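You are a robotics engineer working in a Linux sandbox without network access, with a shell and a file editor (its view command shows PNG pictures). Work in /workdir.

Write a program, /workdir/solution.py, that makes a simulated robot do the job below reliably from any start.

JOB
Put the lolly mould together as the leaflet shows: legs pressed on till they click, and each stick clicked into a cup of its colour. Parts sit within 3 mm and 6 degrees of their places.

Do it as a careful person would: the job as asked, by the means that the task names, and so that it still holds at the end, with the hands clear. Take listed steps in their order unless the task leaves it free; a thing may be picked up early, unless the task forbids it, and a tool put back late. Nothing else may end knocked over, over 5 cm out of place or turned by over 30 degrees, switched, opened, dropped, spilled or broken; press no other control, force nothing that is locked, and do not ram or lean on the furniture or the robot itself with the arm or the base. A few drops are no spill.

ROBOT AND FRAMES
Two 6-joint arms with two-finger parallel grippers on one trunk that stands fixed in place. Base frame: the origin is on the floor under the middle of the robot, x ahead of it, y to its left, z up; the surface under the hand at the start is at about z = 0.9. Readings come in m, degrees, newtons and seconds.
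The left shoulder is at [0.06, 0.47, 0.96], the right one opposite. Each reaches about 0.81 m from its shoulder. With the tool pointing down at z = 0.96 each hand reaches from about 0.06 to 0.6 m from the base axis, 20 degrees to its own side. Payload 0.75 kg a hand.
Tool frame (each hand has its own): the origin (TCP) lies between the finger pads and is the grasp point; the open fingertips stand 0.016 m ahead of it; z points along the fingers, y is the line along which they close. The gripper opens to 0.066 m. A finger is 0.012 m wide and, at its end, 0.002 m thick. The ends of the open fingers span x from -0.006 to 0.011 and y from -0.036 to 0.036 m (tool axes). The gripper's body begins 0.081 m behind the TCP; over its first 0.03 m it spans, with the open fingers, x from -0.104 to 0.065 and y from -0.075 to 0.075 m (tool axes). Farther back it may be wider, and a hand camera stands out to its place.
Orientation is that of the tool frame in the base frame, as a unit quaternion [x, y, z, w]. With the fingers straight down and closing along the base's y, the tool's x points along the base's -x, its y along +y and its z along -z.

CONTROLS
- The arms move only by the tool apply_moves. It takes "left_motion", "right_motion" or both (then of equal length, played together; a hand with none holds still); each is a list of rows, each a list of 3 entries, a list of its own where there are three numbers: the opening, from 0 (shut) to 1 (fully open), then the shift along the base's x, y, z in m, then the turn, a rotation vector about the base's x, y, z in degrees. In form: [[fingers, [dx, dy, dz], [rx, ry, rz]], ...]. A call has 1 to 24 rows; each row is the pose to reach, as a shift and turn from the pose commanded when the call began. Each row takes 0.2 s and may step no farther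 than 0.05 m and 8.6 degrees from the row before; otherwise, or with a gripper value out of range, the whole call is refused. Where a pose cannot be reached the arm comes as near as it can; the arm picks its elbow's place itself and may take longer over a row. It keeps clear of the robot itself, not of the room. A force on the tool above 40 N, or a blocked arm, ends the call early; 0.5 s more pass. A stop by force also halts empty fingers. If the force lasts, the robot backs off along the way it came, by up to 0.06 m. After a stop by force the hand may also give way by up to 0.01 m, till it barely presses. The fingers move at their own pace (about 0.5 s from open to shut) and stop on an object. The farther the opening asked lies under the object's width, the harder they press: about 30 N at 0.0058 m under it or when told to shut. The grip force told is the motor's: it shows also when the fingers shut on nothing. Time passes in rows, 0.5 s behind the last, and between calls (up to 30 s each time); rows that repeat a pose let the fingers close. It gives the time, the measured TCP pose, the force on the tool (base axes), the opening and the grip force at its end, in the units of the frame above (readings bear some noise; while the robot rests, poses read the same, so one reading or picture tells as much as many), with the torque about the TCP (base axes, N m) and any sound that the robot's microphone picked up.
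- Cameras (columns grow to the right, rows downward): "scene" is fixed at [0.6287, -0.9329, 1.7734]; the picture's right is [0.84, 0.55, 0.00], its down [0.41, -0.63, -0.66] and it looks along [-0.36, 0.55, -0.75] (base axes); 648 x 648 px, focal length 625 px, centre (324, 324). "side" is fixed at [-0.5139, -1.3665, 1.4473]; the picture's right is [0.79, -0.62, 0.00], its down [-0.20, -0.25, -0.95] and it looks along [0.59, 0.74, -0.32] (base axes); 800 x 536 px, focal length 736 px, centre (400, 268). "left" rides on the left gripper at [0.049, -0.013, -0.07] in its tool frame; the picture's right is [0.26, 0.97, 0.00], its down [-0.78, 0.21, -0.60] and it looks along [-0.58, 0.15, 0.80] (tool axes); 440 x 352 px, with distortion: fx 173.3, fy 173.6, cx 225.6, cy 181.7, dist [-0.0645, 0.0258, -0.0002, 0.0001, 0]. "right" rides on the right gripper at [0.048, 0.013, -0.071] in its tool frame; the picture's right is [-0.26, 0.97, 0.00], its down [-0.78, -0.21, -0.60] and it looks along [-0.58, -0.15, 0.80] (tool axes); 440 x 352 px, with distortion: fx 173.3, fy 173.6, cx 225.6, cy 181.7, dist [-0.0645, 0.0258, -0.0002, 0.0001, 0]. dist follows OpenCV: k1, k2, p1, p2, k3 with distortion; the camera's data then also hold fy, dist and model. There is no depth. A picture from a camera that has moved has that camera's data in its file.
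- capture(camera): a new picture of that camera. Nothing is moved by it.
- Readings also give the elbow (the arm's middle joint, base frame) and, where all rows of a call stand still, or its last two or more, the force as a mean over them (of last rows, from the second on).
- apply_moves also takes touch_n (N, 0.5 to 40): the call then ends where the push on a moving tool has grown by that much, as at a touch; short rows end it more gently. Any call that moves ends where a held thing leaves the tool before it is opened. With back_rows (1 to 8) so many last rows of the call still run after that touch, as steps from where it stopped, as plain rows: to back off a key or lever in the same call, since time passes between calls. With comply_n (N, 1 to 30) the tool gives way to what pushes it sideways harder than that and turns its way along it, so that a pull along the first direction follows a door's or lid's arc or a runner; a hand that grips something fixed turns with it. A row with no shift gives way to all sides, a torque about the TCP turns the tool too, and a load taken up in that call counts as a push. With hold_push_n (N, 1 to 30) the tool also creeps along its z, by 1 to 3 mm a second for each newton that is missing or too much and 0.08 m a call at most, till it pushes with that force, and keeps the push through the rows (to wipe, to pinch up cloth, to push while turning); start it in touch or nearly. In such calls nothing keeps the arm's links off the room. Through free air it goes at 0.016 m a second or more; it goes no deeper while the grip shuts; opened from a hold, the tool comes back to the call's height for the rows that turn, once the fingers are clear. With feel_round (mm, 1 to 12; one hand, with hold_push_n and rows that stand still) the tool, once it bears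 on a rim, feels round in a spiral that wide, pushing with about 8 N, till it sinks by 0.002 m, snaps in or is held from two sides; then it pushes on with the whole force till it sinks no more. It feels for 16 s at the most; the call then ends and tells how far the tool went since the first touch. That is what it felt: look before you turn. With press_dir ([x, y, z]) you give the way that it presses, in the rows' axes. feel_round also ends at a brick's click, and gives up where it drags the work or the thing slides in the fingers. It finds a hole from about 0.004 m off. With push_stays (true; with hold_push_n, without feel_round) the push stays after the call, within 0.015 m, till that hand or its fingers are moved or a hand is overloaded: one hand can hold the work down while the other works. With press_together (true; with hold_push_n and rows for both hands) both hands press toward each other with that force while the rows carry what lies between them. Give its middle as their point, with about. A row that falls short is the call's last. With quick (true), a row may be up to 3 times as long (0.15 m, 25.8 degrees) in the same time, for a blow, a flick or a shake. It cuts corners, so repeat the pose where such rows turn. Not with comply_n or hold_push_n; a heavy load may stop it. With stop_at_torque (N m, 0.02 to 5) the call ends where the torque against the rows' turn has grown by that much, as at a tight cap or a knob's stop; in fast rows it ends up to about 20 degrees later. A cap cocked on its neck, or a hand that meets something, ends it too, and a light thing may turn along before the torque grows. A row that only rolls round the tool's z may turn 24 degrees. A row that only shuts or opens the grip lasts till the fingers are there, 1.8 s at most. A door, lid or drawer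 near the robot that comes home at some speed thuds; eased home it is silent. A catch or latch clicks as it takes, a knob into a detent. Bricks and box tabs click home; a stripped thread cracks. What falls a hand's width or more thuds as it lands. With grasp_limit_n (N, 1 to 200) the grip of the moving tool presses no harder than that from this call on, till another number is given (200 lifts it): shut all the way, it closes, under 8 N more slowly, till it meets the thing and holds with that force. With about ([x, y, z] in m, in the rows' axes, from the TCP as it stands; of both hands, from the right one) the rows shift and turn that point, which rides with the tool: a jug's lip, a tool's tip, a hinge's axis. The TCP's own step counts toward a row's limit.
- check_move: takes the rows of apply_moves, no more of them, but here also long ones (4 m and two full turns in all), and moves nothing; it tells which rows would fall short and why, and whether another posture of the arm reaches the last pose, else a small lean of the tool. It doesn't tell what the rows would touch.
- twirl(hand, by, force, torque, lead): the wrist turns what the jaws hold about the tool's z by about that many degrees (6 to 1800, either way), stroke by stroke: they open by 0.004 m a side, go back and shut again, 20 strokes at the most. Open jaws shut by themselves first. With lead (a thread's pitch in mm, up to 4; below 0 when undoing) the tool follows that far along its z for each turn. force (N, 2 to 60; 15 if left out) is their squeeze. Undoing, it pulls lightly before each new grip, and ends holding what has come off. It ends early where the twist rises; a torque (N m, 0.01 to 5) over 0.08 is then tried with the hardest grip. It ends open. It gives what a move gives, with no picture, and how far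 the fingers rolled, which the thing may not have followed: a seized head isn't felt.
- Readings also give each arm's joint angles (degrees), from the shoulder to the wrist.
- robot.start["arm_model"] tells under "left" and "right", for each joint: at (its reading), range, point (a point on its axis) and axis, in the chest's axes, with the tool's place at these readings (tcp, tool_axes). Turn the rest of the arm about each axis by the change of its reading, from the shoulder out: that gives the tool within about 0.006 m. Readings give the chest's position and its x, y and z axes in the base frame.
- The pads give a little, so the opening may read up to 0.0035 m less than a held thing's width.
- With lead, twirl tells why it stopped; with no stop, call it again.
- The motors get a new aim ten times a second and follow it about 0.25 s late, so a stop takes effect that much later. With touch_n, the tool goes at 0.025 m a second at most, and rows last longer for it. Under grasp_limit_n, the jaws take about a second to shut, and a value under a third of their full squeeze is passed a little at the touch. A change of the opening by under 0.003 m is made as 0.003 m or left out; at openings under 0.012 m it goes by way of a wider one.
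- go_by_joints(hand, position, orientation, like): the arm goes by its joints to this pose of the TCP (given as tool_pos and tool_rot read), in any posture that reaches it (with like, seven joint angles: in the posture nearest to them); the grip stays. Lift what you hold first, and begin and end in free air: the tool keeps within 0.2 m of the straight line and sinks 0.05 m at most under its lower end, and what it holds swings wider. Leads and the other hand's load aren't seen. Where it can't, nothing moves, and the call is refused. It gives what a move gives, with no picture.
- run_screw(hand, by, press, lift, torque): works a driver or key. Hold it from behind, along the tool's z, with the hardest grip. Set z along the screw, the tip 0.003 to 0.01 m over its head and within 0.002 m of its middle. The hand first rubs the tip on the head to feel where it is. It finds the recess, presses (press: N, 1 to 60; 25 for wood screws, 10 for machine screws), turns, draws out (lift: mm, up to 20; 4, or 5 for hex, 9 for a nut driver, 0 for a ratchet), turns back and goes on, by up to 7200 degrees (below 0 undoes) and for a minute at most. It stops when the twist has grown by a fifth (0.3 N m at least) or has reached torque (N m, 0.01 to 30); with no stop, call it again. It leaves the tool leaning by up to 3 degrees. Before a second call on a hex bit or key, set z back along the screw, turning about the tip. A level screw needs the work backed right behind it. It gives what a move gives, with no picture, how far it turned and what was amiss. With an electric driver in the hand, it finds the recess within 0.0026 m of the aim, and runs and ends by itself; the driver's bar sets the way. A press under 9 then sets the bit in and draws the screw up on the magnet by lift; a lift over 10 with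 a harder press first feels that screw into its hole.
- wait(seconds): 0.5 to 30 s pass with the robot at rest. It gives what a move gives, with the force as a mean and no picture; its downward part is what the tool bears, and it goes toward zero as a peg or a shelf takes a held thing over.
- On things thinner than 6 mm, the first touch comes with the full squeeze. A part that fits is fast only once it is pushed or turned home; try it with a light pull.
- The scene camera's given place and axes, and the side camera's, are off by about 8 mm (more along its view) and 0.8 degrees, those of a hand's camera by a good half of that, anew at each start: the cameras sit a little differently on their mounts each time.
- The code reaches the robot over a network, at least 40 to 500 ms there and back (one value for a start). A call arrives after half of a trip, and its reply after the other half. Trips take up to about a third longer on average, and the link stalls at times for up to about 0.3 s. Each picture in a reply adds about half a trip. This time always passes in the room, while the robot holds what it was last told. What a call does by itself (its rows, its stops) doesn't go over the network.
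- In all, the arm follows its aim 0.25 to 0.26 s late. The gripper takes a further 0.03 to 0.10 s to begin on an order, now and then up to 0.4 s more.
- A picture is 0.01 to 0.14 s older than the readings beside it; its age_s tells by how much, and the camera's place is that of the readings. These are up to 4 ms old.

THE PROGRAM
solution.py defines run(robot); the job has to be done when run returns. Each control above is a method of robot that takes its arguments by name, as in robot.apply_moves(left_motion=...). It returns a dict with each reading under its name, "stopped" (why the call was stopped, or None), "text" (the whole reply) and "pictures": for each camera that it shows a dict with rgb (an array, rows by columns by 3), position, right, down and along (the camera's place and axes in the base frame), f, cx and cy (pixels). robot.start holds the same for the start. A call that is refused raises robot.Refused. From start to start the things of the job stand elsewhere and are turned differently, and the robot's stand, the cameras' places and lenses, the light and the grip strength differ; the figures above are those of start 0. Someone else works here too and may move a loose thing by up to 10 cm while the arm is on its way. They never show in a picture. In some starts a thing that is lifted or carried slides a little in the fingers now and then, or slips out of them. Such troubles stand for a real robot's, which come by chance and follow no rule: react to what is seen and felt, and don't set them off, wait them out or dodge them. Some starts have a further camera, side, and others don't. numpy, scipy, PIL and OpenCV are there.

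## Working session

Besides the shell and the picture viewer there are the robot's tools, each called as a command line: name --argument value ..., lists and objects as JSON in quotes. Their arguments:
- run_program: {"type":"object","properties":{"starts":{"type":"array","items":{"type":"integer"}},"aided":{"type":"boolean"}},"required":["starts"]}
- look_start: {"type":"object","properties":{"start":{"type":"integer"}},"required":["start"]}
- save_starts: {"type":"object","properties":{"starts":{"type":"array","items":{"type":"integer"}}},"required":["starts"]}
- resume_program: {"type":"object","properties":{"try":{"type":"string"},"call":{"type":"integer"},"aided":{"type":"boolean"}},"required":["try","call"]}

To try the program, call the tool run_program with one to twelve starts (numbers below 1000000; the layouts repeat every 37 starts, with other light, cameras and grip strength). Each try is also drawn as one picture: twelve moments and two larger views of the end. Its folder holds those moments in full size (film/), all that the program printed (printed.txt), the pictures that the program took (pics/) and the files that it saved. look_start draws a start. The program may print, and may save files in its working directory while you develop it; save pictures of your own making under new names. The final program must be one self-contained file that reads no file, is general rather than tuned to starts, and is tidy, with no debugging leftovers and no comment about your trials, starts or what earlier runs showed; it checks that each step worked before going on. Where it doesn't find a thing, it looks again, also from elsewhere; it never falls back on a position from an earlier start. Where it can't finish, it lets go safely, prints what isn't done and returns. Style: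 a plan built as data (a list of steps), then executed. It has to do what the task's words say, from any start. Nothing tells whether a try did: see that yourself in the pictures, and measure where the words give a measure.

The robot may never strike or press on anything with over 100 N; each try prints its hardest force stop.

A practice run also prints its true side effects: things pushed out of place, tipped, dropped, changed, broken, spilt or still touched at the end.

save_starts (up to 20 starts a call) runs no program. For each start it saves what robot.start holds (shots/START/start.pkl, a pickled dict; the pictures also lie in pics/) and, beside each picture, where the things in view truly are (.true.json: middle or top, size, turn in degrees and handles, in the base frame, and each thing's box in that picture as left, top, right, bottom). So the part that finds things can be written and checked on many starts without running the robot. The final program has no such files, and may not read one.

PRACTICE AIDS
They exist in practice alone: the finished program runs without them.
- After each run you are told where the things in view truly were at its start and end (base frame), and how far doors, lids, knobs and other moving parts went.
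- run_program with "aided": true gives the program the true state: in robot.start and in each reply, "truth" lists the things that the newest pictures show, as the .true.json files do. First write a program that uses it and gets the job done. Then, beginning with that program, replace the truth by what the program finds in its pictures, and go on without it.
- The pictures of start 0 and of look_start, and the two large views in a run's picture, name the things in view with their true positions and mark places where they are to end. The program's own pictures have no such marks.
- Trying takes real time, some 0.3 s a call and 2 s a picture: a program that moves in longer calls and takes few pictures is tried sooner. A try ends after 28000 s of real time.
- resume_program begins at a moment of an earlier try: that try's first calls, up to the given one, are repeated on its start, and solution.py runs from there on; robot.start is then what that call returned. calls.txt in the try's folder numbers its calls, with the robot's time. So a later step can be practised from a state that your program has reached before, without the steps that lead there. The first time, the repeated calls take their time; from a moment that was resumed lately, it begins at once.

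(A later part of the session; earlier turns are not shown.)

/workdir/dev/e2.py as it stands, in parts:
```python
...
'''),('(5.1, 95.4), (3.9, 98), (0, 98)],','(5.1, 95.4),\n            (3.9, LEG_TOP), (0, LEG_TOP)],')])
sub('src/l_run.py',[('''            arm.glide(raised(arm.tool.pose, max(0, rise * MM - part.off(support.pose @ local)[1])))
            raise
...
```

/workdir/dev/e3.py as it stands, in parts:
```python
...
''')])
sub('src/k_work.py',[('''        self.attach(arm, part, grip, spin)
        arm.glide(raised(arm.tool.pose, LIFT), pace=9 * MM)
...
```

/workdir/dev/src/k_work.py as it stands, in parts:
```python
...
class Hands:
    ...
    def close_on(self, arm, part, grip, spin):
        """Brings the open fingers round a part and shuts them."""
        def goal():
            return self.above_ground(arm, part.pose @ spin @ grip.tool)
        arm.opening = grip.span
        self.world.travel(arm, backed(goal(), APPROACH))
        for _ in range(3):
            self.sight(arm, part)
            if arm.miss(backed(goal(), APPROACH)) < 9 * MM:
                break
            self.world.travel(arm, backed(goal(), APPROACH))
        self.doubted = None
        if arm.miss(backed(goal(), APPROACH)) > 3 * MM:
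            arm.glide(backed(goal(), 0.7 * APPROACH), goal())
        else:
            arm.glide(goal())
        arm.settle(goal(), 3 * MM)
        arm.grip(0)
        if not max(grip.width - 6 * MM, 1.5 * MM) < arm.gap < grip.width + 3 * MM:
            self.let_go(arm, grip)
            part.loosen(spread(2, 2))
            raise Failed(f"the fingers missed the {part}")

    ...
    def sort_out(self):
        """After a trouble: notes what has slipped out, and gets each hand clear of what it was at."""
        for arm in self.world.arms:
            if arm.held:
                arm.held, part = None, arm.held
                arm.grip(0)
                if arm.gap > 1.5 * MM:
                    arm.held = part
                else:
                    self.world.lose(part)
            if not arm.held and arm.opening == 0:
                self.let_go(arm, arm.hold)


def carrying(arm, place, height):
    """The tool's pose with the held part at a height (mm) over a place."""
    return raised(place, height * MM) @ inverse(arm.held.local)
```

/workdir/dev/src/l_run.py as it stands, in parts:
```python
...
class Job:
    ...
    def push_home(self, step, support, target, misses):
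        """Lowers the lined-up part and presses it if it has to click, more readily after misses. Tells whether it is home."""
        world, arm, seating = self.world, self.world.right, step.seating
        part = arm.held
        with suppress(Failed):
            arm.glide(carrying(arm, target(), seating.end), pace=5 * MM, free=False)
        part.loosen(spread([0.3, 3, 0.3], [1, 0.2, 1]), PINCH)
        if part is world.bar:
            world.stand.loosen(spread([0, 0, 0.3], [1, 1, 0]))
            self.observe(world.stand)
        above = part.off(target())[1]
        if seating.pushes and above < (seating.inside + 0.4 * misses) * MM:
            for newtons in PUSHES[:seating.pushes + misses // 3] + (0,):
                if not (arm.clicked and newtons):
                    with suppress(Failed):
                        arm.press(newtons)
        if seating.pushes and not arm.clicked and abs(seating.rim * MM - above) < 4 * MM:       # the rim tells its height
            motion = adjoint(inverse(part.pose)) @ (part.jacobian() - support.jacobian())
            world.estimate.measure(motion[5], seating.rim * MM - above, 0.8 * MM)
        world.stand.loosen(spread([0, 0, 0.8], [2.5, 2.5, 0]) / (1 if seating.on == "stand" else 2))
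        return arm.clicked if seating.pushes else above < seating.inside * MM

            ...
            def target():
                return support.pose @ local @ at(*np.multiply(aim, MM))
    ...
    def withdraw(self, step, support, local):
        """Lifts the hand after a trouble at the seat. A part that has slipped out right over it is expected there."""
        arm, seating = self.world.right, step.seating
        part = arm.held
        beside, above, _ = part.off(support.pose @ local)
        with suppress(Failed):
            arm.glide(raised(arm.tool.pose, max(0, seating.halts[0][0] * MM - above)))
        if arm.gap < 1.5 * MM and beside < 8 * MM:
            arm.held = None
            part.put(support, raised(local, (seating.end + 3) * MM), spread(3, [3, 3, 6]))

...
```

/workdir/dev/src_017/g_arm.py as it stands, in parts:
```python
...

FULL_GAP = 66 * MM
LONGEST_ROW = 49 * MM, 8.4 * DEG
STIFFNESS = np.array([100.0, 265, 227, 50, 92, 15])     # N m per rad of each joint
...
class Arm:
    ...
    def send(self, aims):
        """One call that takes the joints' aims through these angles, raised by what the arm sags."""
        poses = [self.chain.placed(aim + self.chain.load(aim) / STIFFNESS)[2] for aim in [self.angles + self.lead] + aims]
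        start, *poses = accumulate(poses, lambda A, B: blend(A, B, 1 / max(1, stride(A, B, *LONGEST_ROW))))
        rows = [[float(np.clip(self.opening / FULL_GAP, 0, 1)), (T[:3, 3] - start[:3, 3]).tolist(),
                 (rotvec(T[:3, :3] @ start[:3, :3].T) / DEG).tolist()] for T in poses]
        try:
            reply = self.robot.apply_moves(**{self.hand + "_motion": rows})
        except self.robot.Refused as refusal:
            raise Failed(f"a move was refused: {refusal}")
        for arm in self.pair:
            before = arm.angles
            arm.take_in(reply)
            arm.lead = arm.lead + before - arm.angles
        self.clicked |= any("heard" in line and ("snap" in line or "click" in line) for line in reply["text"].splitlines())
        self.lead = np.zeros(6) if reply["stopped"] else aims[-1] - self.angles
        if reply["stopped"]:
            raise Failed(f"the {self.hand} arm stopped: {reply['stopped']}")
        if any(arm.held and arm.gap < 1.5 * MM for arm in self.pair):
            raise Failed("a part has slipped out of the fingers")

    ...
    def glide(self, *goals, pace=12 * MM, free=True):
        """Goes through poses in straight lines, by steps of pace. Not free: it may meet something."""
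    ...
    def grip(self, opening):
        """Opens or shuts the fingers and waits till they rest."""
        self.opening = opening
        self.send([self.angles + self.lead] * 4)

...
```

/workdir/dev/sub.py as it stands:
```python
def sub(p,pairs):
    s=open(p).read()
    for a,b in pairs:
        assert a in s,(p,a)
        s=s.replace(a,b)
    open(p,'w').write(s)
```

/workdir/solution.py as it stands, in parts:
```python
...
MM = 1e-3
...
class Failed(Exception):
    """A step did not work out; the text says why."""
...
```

run_program --starts '[123,124,125,126]' --aided true

```text
start 123: the program ran to its end; ended at 1808 s after 327 calls; force stops 0; side effects: none; picture: runs/022_start123/film.png
truly, at the start (base frame, m): mould stand middle [0.442, -0.275, 0.908], turned -78.0 degrees; holder bar middle [0.406, 0.17, 0.919], turned -90.0 degrees; lolly cup middle [0.527, 0.2, 0.943], turned -90.0 degrees; lolly cup middle [0.527, 0.02, 0.943], turned -90.0 degrees; lolly cup middle [0.527, 0.32, 0.943], turned -90.0 degrees; lolly cup middle [0.527, 0.14, 0.943], turned -90.0 degrees; lolly cup middle [0.527, 0.26, 0.943], turned -90.0 degrees; lolly cup middle [0.527, 0.08, 0.943], turned -90.0 degrees; stand leg middle [0.403, 0.361, 0.955], turned -90.0 degrees; stand leg middle [0.403, -0.021, 0.955], turned -90.0 degrees; lolly stick middle [0.467, 0.08, 0.951], turned -90.0 degrees; lolly stick middle [0.467, 0.26, 0.951], turned -90.0 degrees; lolly stick middle [0.467, 0.14, 0.951], turned -90.0 degrees; lolly stick middle [0.467, 0.32, 0.951], turned -90.0 degrees; lolly stick middle [0.467, 0.02, 0.951], turned -90.0 degrees; lolly stick middle [0.467, 0.2, 0.951], turned -90.0 degrees
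truly, at the end (base frame, m): mould stand middle [0.441, -0.275, 0.908], turned -79.0 degrees; holder bar middle [0.406, 0.17, 0.919], turned -90.0 degrees; lolly cup middle [0.526, 0.2, 0.943], turned -90.0 degrees; lolly cup middle [0.527, 0.02, 0.943], turned -90.0 degrees; lolly cup middle [0.526, 0.32, 0.943], turned -90.0 degrees; lolly cup middle [0.527, 0.14, 0.943], turned -90.0 degrees; lolly cup middle [0.526, 0.26, 0.943], turned -90.0 degrees; lolly cup middle [0.527, 0.08, 0.943], turned -90.0 degrees; stand leg middle [0.468, -0.419, 0.953], turned 146.0 degrees; stand leg middle [0.433, -0.468, 0.917], turned 128.0 degrees; lolly stick middle [0.467, 0.08, 0.951], turned -90.0 degrees; lolly stick middle [0.466, 0.26, 0.951], turned -90.0 degrees; lolly stick middle [0.467, 0.14, 0.951], turned -90.0 degrees; lolly stick middle [0.466, 0.32, 0.951], turned -90.0 degrees; lolly stick middle [0.467, 0.02, 0.951], turned -90.0 degrees; lolly stick middle [0.466, 0.2, 0.951], turned -90.0 degrees
leg at 146 mm: a part has slipped out of the fingers
leg at 146 mm: the fingers missed the leg
leg at 146 mm: the leg is not where it was
leg at -146 mm: no leg can be brought to its place
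leg at -146 mm: no leg can be brought to its place
leg at -146 mm: no leg can be brought to its place
leg at -146 mm: no leg can be brought to its place
leg at -146 mm: no leg can be brought to its place
leg at -146 mm: no leg can be brought to its place
leg at -146 mm: no leg can be brought to its place
leg at -146 mm: no leg can be brought to its place
Not done: leg at -146 mm, bar at 0 mm, pink cup at -110 mm, teal cup at 110 mm, yellow cup at -66 mm, yellow cup at 66 mm, teal cup at -22 mm, pink cup at 22 mm, pink stick at -110 mm, teal stick at 110 mm, yellow stick at -66 mm, yellow stick at 66 mm, teal stick at -22 mm, pink stick at 22 mm
calls 327 robot s 1808.0 real s 3199

start 124: the program ran to its end; ended at 1241 s after 622 calls; force stops 1, the hardest at 43 N; side effects: lolly cup is still touched; picture: runs/022_start124/film.png
truly, at the start (base frame, m): mould stand middle [0.42, -0.24, 0.908], turned -90.0 degrees; holder bar middle [0.356, 0.17, 0.919], turned -90.0 degrees; lolly cup middle [0.477, 0.2, 0.943], turned -90.0 degrees; lolly cup middle [0.318, -0.161, 0.939], turned 82.0 degrees; lolly cup middle [0.477, 0.32, 0.943], turned -90.0 degrees; lolly cup middle [0.477, 0.14, 0.943], turned -90.0 degrees; lolly cup middle [0.477, 0.26, 0.943], turned -90.0 degrees; lolly cup middle [0.477, 0.08, 0.943], turned -90.0 degrees; stand leg middle [0.353, 0.361, 0.955], turned -90.0 degrees; stand leg middle [0.353, -0.021, 0.955], turned -90.0 degrees; lolly stick middle [0.417, 0.08, 0.951], turned -90.0 degrees; lolly stick middle [0.417, 0.26, 0.951], turned -90.0 degrees; lolly stick middle [0.417, 0.14, 0.951], turned -90.0 degrees; lolly stick middle [0.417, 0.32, 0.951], turned -90.0 degrees; lolly stick middle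 [0.417, 0.02, 0.951], turned -90.0 degrees; lolly stick middle [0.542, 0.169, 0.92], turned 77.0 degrees
truly, at the end (base frame, m): mould stand middle [0.404, -0.271, 0.908], turned -94.0 degrees; holder bar middle [0.404, -0.271, 0.991], turned -94.0 degrees; lolly cup middle [0.159, -0.138, 0.846], turned -63.0 degrees; lolly cup middle [0.409, -0.205, 0.971], turned 76.0 degrees; lolly cup middle [0.405, -0.249, 0.971], turned -161.0 degrees; lolly cup middle [0.413, -0.16, 0.971], turned -122.0 degrees; lolly cup middle [0.399, -0.336, 0.971], turned -110.0 degrees; lolly cup middle [0.396, -0.38, 0.971], turned -169.0 degrees; stand leg middle [0.415, -0.126, 0.953], turned -110.0 degrees; stand leg middle [0.393, -0.417, 0.953], turned 130.0 degrees; lolly stick middle [0.413, -0.16, 1.006], turned -108.0 degrees; lolly stick middle [0.399, -0.336, 1.006], turned 69.0 degrees; lolly stick middle [0.405, -0.249, 1.006], turned -125.0 degrees; lolly stick middle [0.416, 0.321, 0.951], turned -90.0 degrees; lolly stick middle [0.409, -0.205, 1.006], turned -110.0 degrees; lolly stick middle [0.396, -0.38, 1.006], turned 84.0 degrees
bar at 0 mm: a part has slipped out of the fingers
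pink cup at 22 mm: the pink cup does not sit in its place
pink cup at 22 mm: no cup can be brought to its place
pink cup at 22 mm: no cup can be brought to its place
pink cup at 22 mm: no cup can be brought to its place
pink cup at 22 mm: no cup can be brought to its place
pink cup at 22 mm: no cup can be brought to its place
pink cup at 22 mm: no cup can be brought to its place
pink cup at 22 mm: no cup can be brought to its place
yellow stick at 66 mm: a part has slipped out of the fingers
Not done: pink cup at 22 mm, pink stick at 22 mm
calls 622 robot s 1241.0 real s 2498

start 125: the program ran to its end; ended at 1027 s after 419 calls; force stops 0; side effects: none; picture: runs/022_start125/film.png
truly, at the start (base frame, m): mould stand middle [0.465, -0.175, 0.908], turned -93.0 degrees; holder bar middle [0.391, 0.231, 0.919], turned -88.0 degrees; lolly cup middle [0.511, 0.265, 0.943], turned -88.0 degrees; lolly cup middle [0.516, 0.085, 0.943], turned -88.0 degrees; lolly cup middle [0.507, 0.385, 0.943], turned -88.0 degrees; lolly cup middle [0.512, 0.205, 0.943], turned -88.0 degrees; lolly cup middle [0.509, 0.325, 0.943], turned -88.0 degrees; lolly cup middle [0.514, 0.145, 0.943], turned -88.0 degrees; stand leg middle [0.382, 0.422, 0.955], turned -88.0 degrees; stand leg middle [0.393, 0.04, 0.955], turned -88.0 degrees; lolly stick middle [0.454, 0.143, 0.951], turned -88.0 degrees; lolly stick middle [0.449, 0.323, 0.951], turned -88.0 degrees; lolly stick middle [0.584, 0.191, 0.921], turned -99.0 degrees; lolly stick middle [0.447, 0.383, 0.951], turned -88.0 degrees; lolly stick middle [0.456, 0.083, 0.951], turned -88.0 degrees; lolly stick middle [0.451, 0.263, 0.951], turned -88.0 degrees
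truly, at the end (base frame, m): mould stand middle [0.456, -0.176, 0.908], turned -92.0 degrees; holder bar middle [0.456, -0.175, 0.991], turned -92.0 degrees; lolly cup middle [0.456, -0.196, 0.971], turned -112.0 degrees; lolly cup middle [0.46, -0.108, 0.971], turned -118.0 degrees; lolly cup middle [0.457, -0.153, 0.971], turned -136.0 degrees; lolly cup middle [0.459, -0.065, 0.971], turned -106.0 degrees; lolly cup middle [0.453, -0.24, 0.971], turned -154.0 degrees; lolly cup middle [0.452, -0.284, 0.971], turned -135.0 degrees; stand leg middle [0.461, -0.03, 0.953], turned -107.0 degrees; stand leg middle [0.45, -0.322, 0.953], turned 126.0 degrees; lolly stick middle [0.459, -0.065, 1.006], turned 178.0 degrees; lolly stick middle [0.453, -0.24, 1.006], turned 103.0 degrees; lolly stick middle [0.452, -0.284, 1.006], turned -43.0 degrees; lolly stick middle [0.456, -0.196, 1.006], turned -110.0 degrees; lolly stick middle [0.46, -0.108, 1.006], turned -92.0 degrees; lolly stick middle [0.457, -0.153, 1.006], turned 73.0 degrees
The mould is put together.
calls 419 robot s 1026.5 real s 1960

start 126: the program ran to its end; ended at 998 s after 427 calls; force stops 0; side effects: none; picture: runs/022_start126/film.png
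truly, at the start (base frame, m): mould stand middle [0.373, -0.18, 0.908], turned -90.0 degrees; holder bar middle [0.306, 0.22, 0.919], turned -90.0 degrees; lolly cup middle [0.427, 0.25, 0.943], turned -90.0 degrees; lolly cup middle [0.427, 0.07, 0.943], turned -90.0 degrees; lolly cup middle [0.427, 0.37, 0.943], turned -90.0 degrees; lolly cup middle [0.427, 0.19, 0.943], turned -90.0 degrees; lolly cup middle [0.427, 0.31, 0.943], turned -90.0 degrees; lolly cup middle [0.487, 0.212, 0.939], turned -91.0 degrees; stand leg middle [0.303, 0.411, 0.955], turned -90.0 degrees; stand leg middle [0.303, 0.029, 0.955], turned -90.0 degrees; lolly stick middle [0.236, 0.016, 0.92], turned -116.0 degrees; lolly stick middle [0.367, 0.31, 0.951], turned -90.0 degrees; lolly stick middle [0.367, 0.19, 0.951], turned -90.0 degrees; lolly stick middle [0.367, 0.37, 0.951], turned -90.0 degrees; lolly stick middle [0.274, -0.052, 0.92], turned 180.0 degrees; lolly stick middle [0.367, 0.25, 0.951], turned -90.0 degrees
truly, at the end (base frame, m): mould stand middle [0.373, -0.175, 0.908], turned -90.0 degrees; holder bar middle [0.374, -0.175, 0.991], turned -90.0 degrees; lolly cup middle [0.375, -0.196, 0.971], turned -120.0 degrees; lolly cup middle [0.375, -0.107, 0.971], turned -72.0 degrees; lolly cup middle [0.374, -0.152, 0.971], turned -148.0 degrees; lolly cup middle [0.375, -0.063, 0.971], turned -107.0 degrees; lolly cup middle [0.372, -0.241, 0.971], turned -107.0 degrees; lolly cup middle [0.375, -0.284, 0.971], turned -158.0 degrees; stand leg middle [0.374, -0.03, 0.953], turned -105.0 degrees; stand leg middle [0.372, -0.321, 0.953], turned 42.0 degrees; lolly stick middle [0.375, -0.063, 1.006], turned 62.0 degrees; lolly stick middle [0.372, -0.241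, 1.006], turned -165.0 degrees; lolly stick middle [0.375, -0.284, 1.006], turned -122.0 degrees; lolly stick middle [0.375, -0.196, 1.006], turned -105.0 degrees; lolly stick middle [0.375, -0.107, 1.006], turned 48.0 degrees; lolly stick middle [0.374, -0.152, 1.006], turned 134.0 degrees
leg at 146 mm: a part has slipped out of the fingers
The mould is put together.
calls 427 robot s 997.8 real s 2046
```

```bash
cd /workdir/runs; grep -n "CHAOS\|PLAN" 022_start12*/trace.txt | cut -c1-160; n=$(grep -n CHAOS 022_start123/trace.txt | head -1 | cut -d: -f1); sed -n "$((n-3)),$((n+85))p" 022_start123/trace.txt | cut -c1-190
```

```text
022_start123/trace.txt:1:   0     0 PLAN {('leg', 146): 0, ('bar', 0): 0, ('cup', -22): 1, ('stick', -22): 1}
022_start123/trace.txt:25:  17    52 !! CHAOS    drop leg 36
022_start124/trace.txt:1:   0     0 PLAN {('leg', 146): 1, ('bar', 0): 0, ('cup', 22): 1, ('stick', 66): 0}
022_start124/trace.txt:39:  27    71 !! CHAOS    drop leg 19
022_start124/trace.txt:115:  90   186 !! CHAOS    drop bar 48
022_start124/trace.txt:332: 266   577 !! CHAOS    drop pink cup 25
022_start124/trace.txt:784: 584  1167 !! CHAOS    drop yellow stick 64
022_start125/trace.txt:1:   0     0 PLAN {('leg', 146): 1, ('bar', 0): 1, ('cup', -22): 1, ('stick', 22): 1}
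022_start125/trace.txt:36:  24    70 !! CHAOS    drop leg 19
022_start125/trace.txt:113:  87   198 !! CHAOS    drop bar 21
022_start125/trace.txt:284: 228   546 !! CHAOS    drop teal cup 25
022_start125/trace.txt:493: 412  1014 !! CHAOS    drop pink stick 13
022_start126/trace.txt:1:   0     0 PLAN {('leg', 146): 0, ('bar', 0): 1, ('cup', 110): 1, ('stick', 110): 1}
022_start126/trace.txt:58:  37    92 !! CHAOS    drop leg 36
022_start126/trace.txt:145: 116   246 !! CHAOS    drop bar 21
022_start126/trace.txt:215: 177   384 !! CHAOS    drop teal cup 25
022_start126/trace.txt:380: 311   698 !! CHAOS    drop teal stick 13
  14    44 SEAT leg at 146 mm
  17    52    watch r stand 0.85/60/0.9 leg 0.89/96/0.7 err [ 0.2 -1.   2. ] [-3.6  2.   0.3]  held [-0.7  0.2  0.6] [ 1.8 -0.3 -0.8]
  17    52    off 2.7 up 39.6 tilt 1.1 [-2.1 -1.6 39.6]
  17    52 !! CHAOS    drop leg 36
  21    58 !! FAILED a part has slipped out of the fingers
  21    58    off 0.5 up 31.8 tilt 0.2 [-0.5 -0.1 31.8]
  22    60 !! FAILED a part has slipped out of the fingers
  23    61    grip r gap 32.0 F [ 0.1  1.1 -3.8]
  24    63    glide r miss [ 0.5 -0.4 14. ] [-0.2 -0.  -0.5] F [ 1.3  0.1 -2.9]
  24    63 FETCH leg at 146 mm real 129
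  24    63  take right leg lean 42 w 18 [ 473.3 -418.4  913. ]
  26    66    watch r stand 0.79/56/0.6 leg 0.26/80/2.4! err [ 0.9 -0.2  1.4] [-1.7 -0.7  1.9] 
  27    69    glide r miss [-0.4  0.4 -0.3] [0.1 0.3 0.4] F [-5.7 -1.4 -0.3]
  28    71    grip r gap 0.0 F [-3.6 -2.   0.7]
  29    73    grip r gap 32.0 F [-2.4 -0.3  0.4]
  30    74    glide r miss [-0.2 -1.   1.4] [-0.2  0.2 -0.1] F [ 0.2 -0.9 -4.6]
  30    74 !! FAILED the fingers missed the leg
  30    74 FETCH leg at 146 mm real 147
  30    74  take right leg lean 42 w 18 [ 472.1 -419.   913. ]
  32    80    watch r stand 0.91/67/0.3 leg 0.17/84/0.9! err [-0.1 -1.1  2.3] [-3.   1.4  0.3] 
  32    80 !! FAILED the leg is not where it was
  32    80  inspect right [ 471.8 -419.3  929.9]
  34    86    watch r stand 0.91/101/0.6 err [0.9 0.5 1.7] [ 0.2 -1.5  2.4] 
  34    86    missing ['leg'] []
  34    86    search ['leg'] None 
  34    86    search ['leg'] None 
  34    86  inspect right [ 471.5 -339.4  929.9]
  36    97    watch r stand 0.92/155/0.3 err [1.  0.6 2.4] [-0.3 -2.6  1.8] 
  36    97    missing ['leg'] []
  36    97    search ['leg'] None 
  36    97    search ['leg'] None 
  36    97  inspect right [ 470.6 -499.4  929.8]
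  38   110    watch r stand 0.80/69/0.6 err [0.6 0.8 1.9] [ 2.  -0.8  1.6] 
  38   110    missing ['leg'] []
  38   110    search ['leg'] None 
  38   110    search ['leg'] None 
  38   110  inspect right [ 550.8 -420.   929.8]
  40   122    watch r stand 0.84/61/0.3 err [0.8 0.5 1.6] [ 0.7 -1.6  1.7] 
  40   122    missing ['leg'] []
  40   122    search ['leg'] None 
  40   122    search ['leg'] None 
  40   122  inspect right [ 400.8 -419.   929.9]
  42   132    watch r stand 0.92/134/0.9 err [0.8 0.8 1.9] [-0.5 -2.   2.2] 
  42   132    missing ['leg'] []
  42   132    search ['leg'] None 
  42   132    search ['leg'] None 
  42   132  inspect right [ 424.9 -311.2  929.9]
  44   143    watch r stand 0.94/184/0.4 err [1.  0.6 2.3] [-1.7 -2.7  2. ] 
  44   143    missing ['leg'] []
  44   143    search ['leg'] None 
  44   143    search ['leg'] None 
  44   143  inspect right [ 565.2 -272.   929.9]
  46   151    watch r stand 1.00/43/0.4 err [1.1 0.7 2.3] [-0.7 -2.7  2.3] 
  46   151    missing ['leg'] []
  46   151    search ['leg'] None 
  46   151    search ['leg'] None 
  46   151  inspect right [ 426.  -151.1  929.9]
  48   163    watch r stand 0.93/177/0.8 kit 0.93/44/0.7 bar 1.00/38/2.0 err [ 1.3 -0.5  2. ] [-1.5 -1.4  2.2] 
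  48   163    missing ['leg'] []
  48   163    search ['leg'] None 
  48   163    search ['leg'] None 
  48   163  inspect right [536.  -81.4 929.9]
  50   173    watch r kit 0.86/44/0.7 stand 1.00/21/0.3 err [1.3 0.  1.9] [-0.4 -1.3  3.2] 
  50   173    missing ['leg'] []
  50   173    search ['leg'] None 
  50   173    search ['leg'] None 
  50   173  inspect left [376.8  49.5 930. ]
  53   189    watch l bar 1.00/279/1.4 kit 0.99/156/0.9 stand 0.91/58/0.7 err [ 0.5 -2.9  0.1] [ 1.2 -9.1  1. ] 
  53   189    missing ['leg'] []
  53   189    search ['leg'] None 
  53   189    search ['leg'] None 
  53   189  inspect left [477.3 108.6 929.9]
  55   201    watch l kit 0.91/204/1.1 bar 1.00/174/1.6 stand 0.91/32/0.9 err [-1.2 -2.8  0.4] [-2.7 -7.5  0.3] 
  55   201    missing ['leg'] []
  55   201    search ['leg'] None 
  55   201    search ['leg'] None 
  55   201  inspect left [597.6 147.7 929.9]
  57   213    watch l kit 0.71/77/1.8 err [-1.  -2.1  1. ] [-4.8 -9.  -1.4] 
  57   213    missing ['leg'] []
  57   213    search ['leg'] None 
  57   213    search ['leg'] None 
  57   213  inspect left [378.3 229.  930. ]
  59   227    watch l bar 1.00/307/0.9 kit 0.93/159/1.2 err [-0.5 -2.8  0.1] [-3.5 -5.7  0.9] 
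  59   227    missing ['leg'] []
  59   227    search ['leg'] None 
  59   227    search ['leg'] None 
  59   227  inspect left [478.8 258.3 929.9]
  61   239    watch l kit 0.89/176/0.8 bar 1.00/132/1.0 err [-1.  -2.5 -0.2] [-3.8 -5.7  0.7] 
  61   239    missing ['leg'] []
```

```bash
cd /workdir/runs; n=$(grep -n "CHAOS.*cup" 022_start124/trace.txt | head -1 | cut -d: -f1); sed -n "$((n-8)),$((n+30))p" 022_start124/trace.txt | cut -c1-230; echo; n=$(grep -n "CHAOS.*cup" 022_start125/trace.txt | head -1 | cut -d: -f1); sed -n "$((n-2)),$((n+14))p" 022_start125/trace.txt | cut -c1-200
```

```text
 261   564    grip r gap 35.3 F [-1.7 -1.4  1.9]
 262   566    glide r miss [-0.3  0.4  0. ] [ 0.5 -0.1 -0. ] F [ 0.   0.7 -4.8]
 262   566 SEAT pink cup at 22 mm
 264   573    watch r bar 0.81/102/1.1 kit 1.00/42/1.5 stand 1.00/37/2.3 cup 0.79/99/1.4 err [-0.8 -1.2 -1.3] [-5.  -1.  -0.6]  held [ 1.3  0.  -0.8] [ 1.6  0.2 -4.9]
 264   573    off 2.6 up 81.7 tilt 1.3 [ 2.6  0.3 81.7]
 265   577    glide r miss [ 0.8  0.1 -0.4] [-0.  -0.1  0.1] F [-0.1  1.   3.7]
 266   577    watch r bar 0.38/91/1.2! stand 0.95/62/0.6 kit 1.00/16/0.8 cup 0.88/67/1.1 err [-0.5 -1.4 -1.3] [-4.7 -1.2 -0.4]  held [ 1.3  0.  -0.8] [ 1.6  0.3 -4.9]
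 266   577    off 0.7 up 24.1 tilt 0.2 [ 0.3  0.6 24.1]
 266   577 !! CHAOS    drop pink cup 25
 270   584 !! FAILED a part has slipped out of the fingers
 270   584    off 0.8 up 14.3 tilt 0.2 [-0.4 -0.7 14.3]
 270   584   PUSHED cup True
 271   590    grip r gap 25.9 F [-0.4  0.1  2.6]
 272   592    glide r miss [-0.6  2.2 10.9] [0.2 0.2 0.5] F [ 0.5  1.9 -4.7]
 273   592    watch r bar 0.64/80/5.4! stand 0.96/45/2.6 kit 1.00/30/0.9 cup 0.36/39/1.3! err [-0.6 -1.6 -1.7] [-5.2 -0.3 -0.4] 
 273   592  inspect right [ 419.9 -267.7  971.4]
 275   597    watch r bar 0.05/183/3.6! stand 0.84/58/2.9 err [-2.3 -0.1 -2.7] [-2.3  3.6  0.8] 
 276   597    watch r bar 0.70/211/4.1! stand 0.84/58/0.3 cup 0.00/36/0.6! err [-2.3 -0.2 -2.7] [-2.3  3.6  0.8] 
 276   597  inspect right [ 410.3 -272.2  971.5]
 278   601    watch r bar 0.82/170/3.4 stand 0.78/76/0.6 kit 1.00/26/2.3 err [-2.   0.4 -3. ] [ 0.1  2.  -0. ] 
 279   601    watch r bar 0.80/171/1.6 stand 0.75/75/2.3 kit 0.50/26/0.4! cup 0.55/26/0.6! err [-2.   0.8 -2.9] [-1.1  1.4 -0.6] 
 279   601 !! FAILED the pink cup does not sit in its place
 279   601  inspect right [ 404.8 -295.   929. ]
 280   605    REPLY None ['heard: thud']
 281   605    watch r bar 0.89/229/1.7 stand 0.90/91/0.4 err [-2.1  0.6 -2.3] [-2.1  0.8  0.1] 
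 281   605    missing ['pink cup'] []
 281   605  inspect right [ 404.8 -215.   929.1]
 283   608    watch r bar 0.82/208/1.1 stand 0.83/107/0.5 kit 1.00/20/3.4 err [-2.2  1.2 -2.7] [-1.8  1.7 -0.3] 
 283   608    missing ['pink cup'] []
 283   608  inspect right [ 404.8 -374.9  928.9]
 285   611    watch r bar 0.98/133/0.7 stand 0.84/97/2.4 err [-1.8  0.6 -1.9] [-1.9  4.2  0.4] 
 285   611    missing ['pink cup'] []
 285   611  inspect right [ 484.8 -295.   929. ]
 287   614    watch r bar 0.94/94/0.7 stand 0.93/84/2.4 err [-1.9  0.8 -2.6] [-2.4  2.7  1.9] 
 287   614    missing ['pink cup'] []
 287   614  inspect right [ 334.8 -294.9  929. ]
 289   617    watch r stand 0.92/126/1.0 bar 0.93/97/1.5 err [-1.7  0.8 -2.2] [-1.4  4.7 -0.3] 
 289   617    missing ['pink cup'] []
 289   617  inspect right [ 468.5 -398.1  928.9]

 228   546    watch r bar 0.86/227/0.7 kit 0.96/112/0.8 stand 0.88/60/0.9 cup 0.83/59/0.3 err [-0.   1.3 -3.3] [3.8 2.3 1.1]  held [ 0.9 -1.4 -0.8] [ 2.   0.2 -0. ]
 228   546    off 1.5 up 26.4 tilt 1.1 [-0.3 -1.5 26.4]
 228   546 !! CHAOS    drop teal cup 25
 232   554 !! FAILED a part has slipped out of the fingers
 232   554    off 1.2 up 12.9 tilt 0.2 [-0.6  1.  12.9]
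 232   554   PUSHED cup True
 233   556    grip r gap 50.3 F [1.2 1.4 2.6]
 234   558    glide r miss [-1.1 -0.7  7.6] [-0.3  0.3 -0.1] F [ 4.3  2.  -0.7]
 235   558    watch r bar 0.95/164/1.1 kit 0.98/114/0.6 stand 0.94/63/1.3 cup 0.92/48/1.0 err [-0.1  1.5 -3.4] [3.1 2.5 1.6] 
 235   558    off 0.9 up 0.4 tilt 1.0 [-0.5 -0.8  0.4]
 235   558 FETCH pink cup at 22 mm real 1153
 235   558  take left pink cup lean 32 w 36 [505.3 266.1 903.5]
 237   565    watch l kit 0.97/264/0.7 cup 0.90/66/3.4 err [ 0.4  1.5 -1.3] [4.8 1.  0.4] 
 238   568    glide l miss [ 0.6  2.3 -2.1] [ 0.3  0.2 -0. ] F [-6.3  4.8 -0.9]
 239   569    glide l miss [ 0.6 -0.1  0.8] [-0.1 -0.1  0.1] F [ 0.7  1.1 -3.9]
 240   571    grip l gap 36.7 F [ 2.8 -0.7 -0.1]
 241   572    glide l miss [-0.7 -0.2  1.1] [-0.1  0.  -0.2] F [ 1.1  0.7 -5.6]
```

```bash
cd /workdir/dev; python3 show.py 022_start123 26 34 38 40 s=1.5
```

```text
(no output)
```

View /workdir/v/a.png

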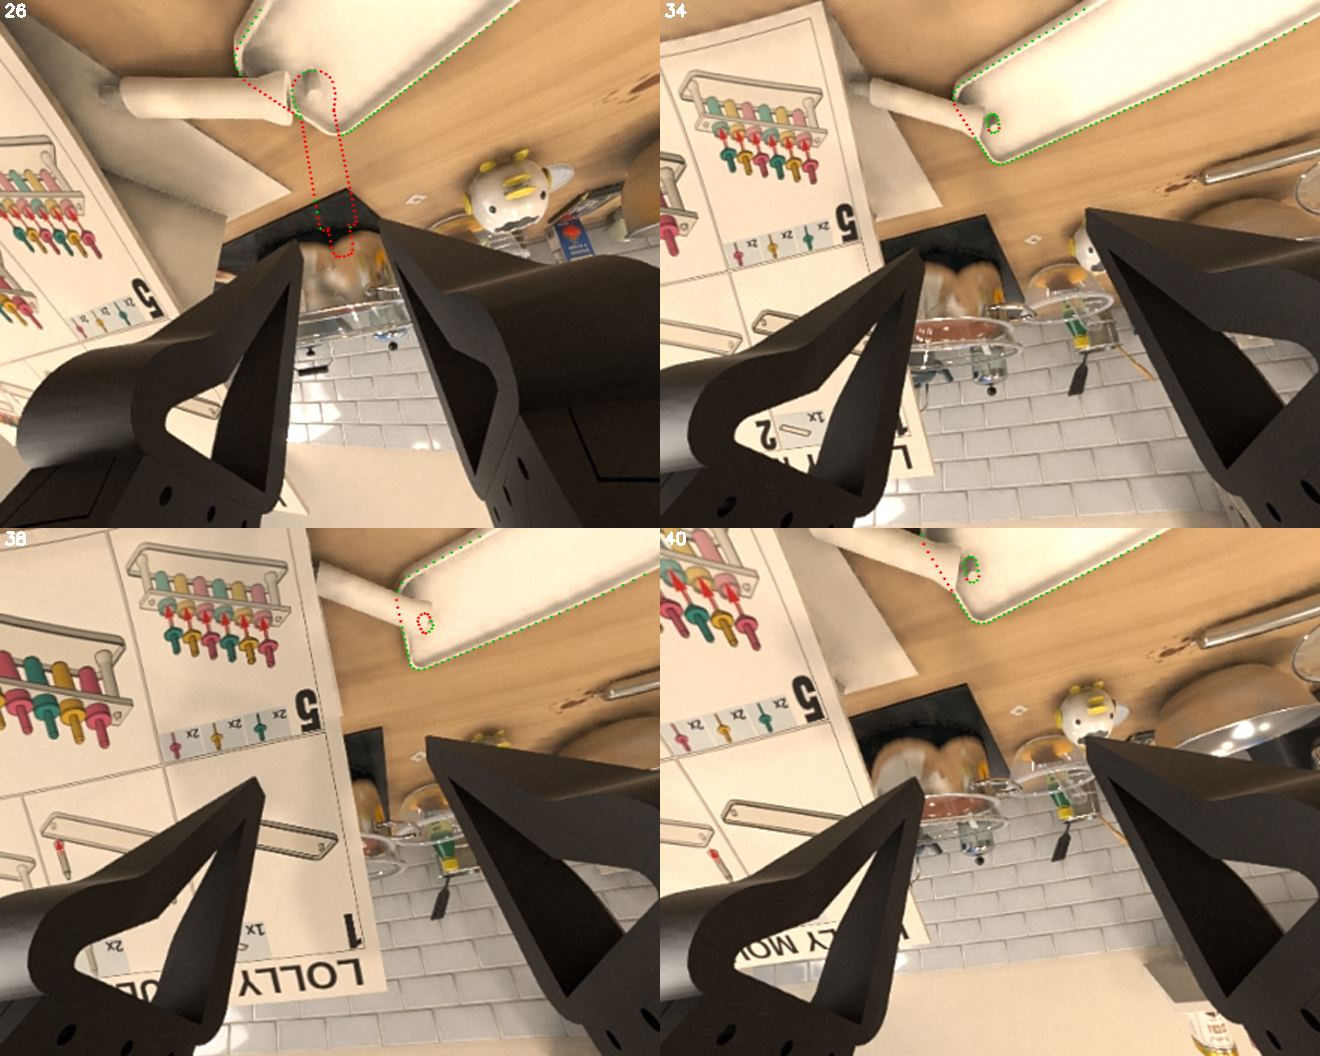

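```bash
cd /workdir/dev; cat > e4.py <<'E'
from sub import sub
sub('src/g_arm.py',[('''FULL_GAP = 66 * MM
''','''FULL_GAP, NO_GAP = 66 * MM, 1.5 * MM                    # fingers wide open, and shut on nothing
'''),('arm.held and arm.gap < 1.5 * MM for','arm.held and arm.gap < NO_GAP for')])
sub('src/k_work.py',[('max(grip.width - 6 * MM, 1.5 * MM)','max(grip.width - 6 * MM, NO_GAP)'),('if arm.gap > 1.5 * MM:','if arm.gap > NO_GAP:')])
sub('src/l_run.py',[('''        if arm.gap < 1.5 * MM and beside < 8 * MM:
            arm.held = None
''','''        if arm.gap < NO_GAP and beside < 8 * MM:
            arm.held = self.hands.doubted = None
'''),('''            arm.glide(carrying(arm, target(), seating.end), pace=5 * MM, free=False)
''','''            arm.glide(carrying(arm, target(), seating.end), pace=5 * MM, free=False)
        if arm.gap < NO_GAP:
            raise Failed(f"the {part} has slipped out of the fingers")
''')])
E
python3 e4.py; python3 build.py; (python3 mock.py 0 & python3 mock.py 10 & python3 mock.py 28 & wait); python3 build.py final; diff -r src_017 src; awk '{ if (length($0) > 135) print FILENAME": "FNR": "length($0) }' ../solution.py; python3 -m pyflakes ../solution.py 2>&1 | head
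```

```text
2203 lines
0 cpu 203 calls 231 pics 72 robot 517 s []
10 cpu 217 calls 247 pics 76 robot 555 s []
28 cpu 223 calls 256 pics 78 robot 573 s []
2110 lines
diff -r src_017/c_models.py src/c_models.py
13c13,14
< STAND_FLOOR, PEG_TOP, SHOULDER, BAR_TOP, COLLAR, CUP_TOP, PLUG, DISC = 3, 17, 82.5, 10, 63, 78, 46.3, 52.4
---
> STAND_FLOOR, PEG_TOP, SHOULDER, LEG_TOP, BAR_TOP = 3, 17, 82.5, 98, 10
> COLLAR, CUP_TOP, PLUG, DISC = 63, 78, 46.3, 52.4
19c20,21
<     "leg": [(0, 0), (12, 0), (12, 4.8), (9.2, 15.6), (9.1, SHOULDER), (5.1, SHOULDER), (5.1, 95.4), (3.9, 98), (0, 98)],
---
>     "leg": [(0, 0), (12, 0), (12, 4.8), (9.2, 15.6), (9.1, SHOULDER), (5.1, SHOULDER), (5.1, 95.4),
>             (3.9, LEG_TOP), (0, LEG_TOP)],
diff -r src_017/g_arm.py src/g_arm.py
5c5
< FULL_GAP = 66 * MM
---
> FULL_GAP, NO_GAP = 66 * MM, 1.5 * MM                    # fingers wide open, and shut on nothing
114c114
<         if any(arm.held and arm.gap < 1.5 * MM for arm in self.pair):
---
>         if any(arm.held and arm.gap < NO_GAP for arm in self.pair):
diff -r src_017/i_world.py src/i_world.py
45c45
<         return [at(yaw=yaw * DEG) for yaw in range(-180, 0, 5)]
---
>         return [at(z=z * MM, yaw=yaw * DEG) for yaw in range(-180, 0, 5) for z in ((0, SHOULDER, LEG_TOP) if propped else (0,))]
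diff -r src_017/k_work.py src/k_work.py
46c46
<         if not max(grip.width - 6 * MM, 1.5 * MM) < arm.gap < grip.width + 3 * MM:
---
>         if not max(grip.width - 6 * MM, NO_GAP) < arm.gap < grip.width + 3 * MM:
68a69
>         loose = part.parent is None
70c71,84
<         arm.glide(raised(arm.tool.pose, LIFT), pace=9 * MM)
---
>         arm.glide(self.way_out(arm) if loose else raised(arm.tool.pose, LIFT), pace=9 * MM)
> 
>     def way_out(self, arm):
>         """Where the tool takes a loose part first: straight up, or aside if the part lies under something."""
>         room, start = self.world.room(arm.tool, arm.held), arm.tool.pose
>         lifted = raised(start, LIFT)
>         if room.gap(arm.held, lifted @ arm.held.local) > 5 * MM:
>             return lifted
> 
>         def roominess(goal):
>             gaps = [room.arm_gap(arm, blend(start, goal, s), arm.gap, arm.angles, arm.held) for s in np.linspace(0.1, 1, 14)]
>             return np.minimum(gaps, 8 * MM).mean() + min(gaps)
>         aside = [shifted(start, rot(heading * DEG * UP) @ [0.065, 0, rise]) for heading in range(0, 360, 15) for rise in (0.012, 0.035)]
>         return max([lifted] + [T for T in aside if arm.chain.solve(T)[1] > 0], key=roominess)
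140c154
<                 if arm.gap > 1.5 * MM:
---
>                 if arm.gap > NO_GAP:
diff -r src_017/l_run.py src/l_run.py
127a128,129
>         if arm.gap < NO_GAP:
>             raise Failed(f"the {part} has slipped out of the fingers")
161a164,174
>     def withdraw(self, step, support, local):
>         """Lifts the hand after a trouble at the seat. A part that has slipped out right over it is expected there."""
>         arm, seating = self.world.right, step.seating
>         part = arm.held
>         beside, above, _ = part.off(support.pose @ local)
>         with suppress(Failed):
>             arm.glide(raised(arm.tool.pose, max(0, seating.halts[0][0] * MM - above)))
>         if arm.gap < NO_GAP and beside < 8 * MM:
>             arm.held = self.hands.doubted = None
>             part.put(support, raised(local, (seating.end + 3) * MM), spread(3, [3, 3, 6]))
> 
179c192
<             arm.glide(raised(arm.tool.pose, max(0, rise * MM - part.off(support.pose @ local)[1])))
---
>             self.withdraw(step, support, local)
../solution.py: 1771: 136
python3.13: No module named pyflakes
```

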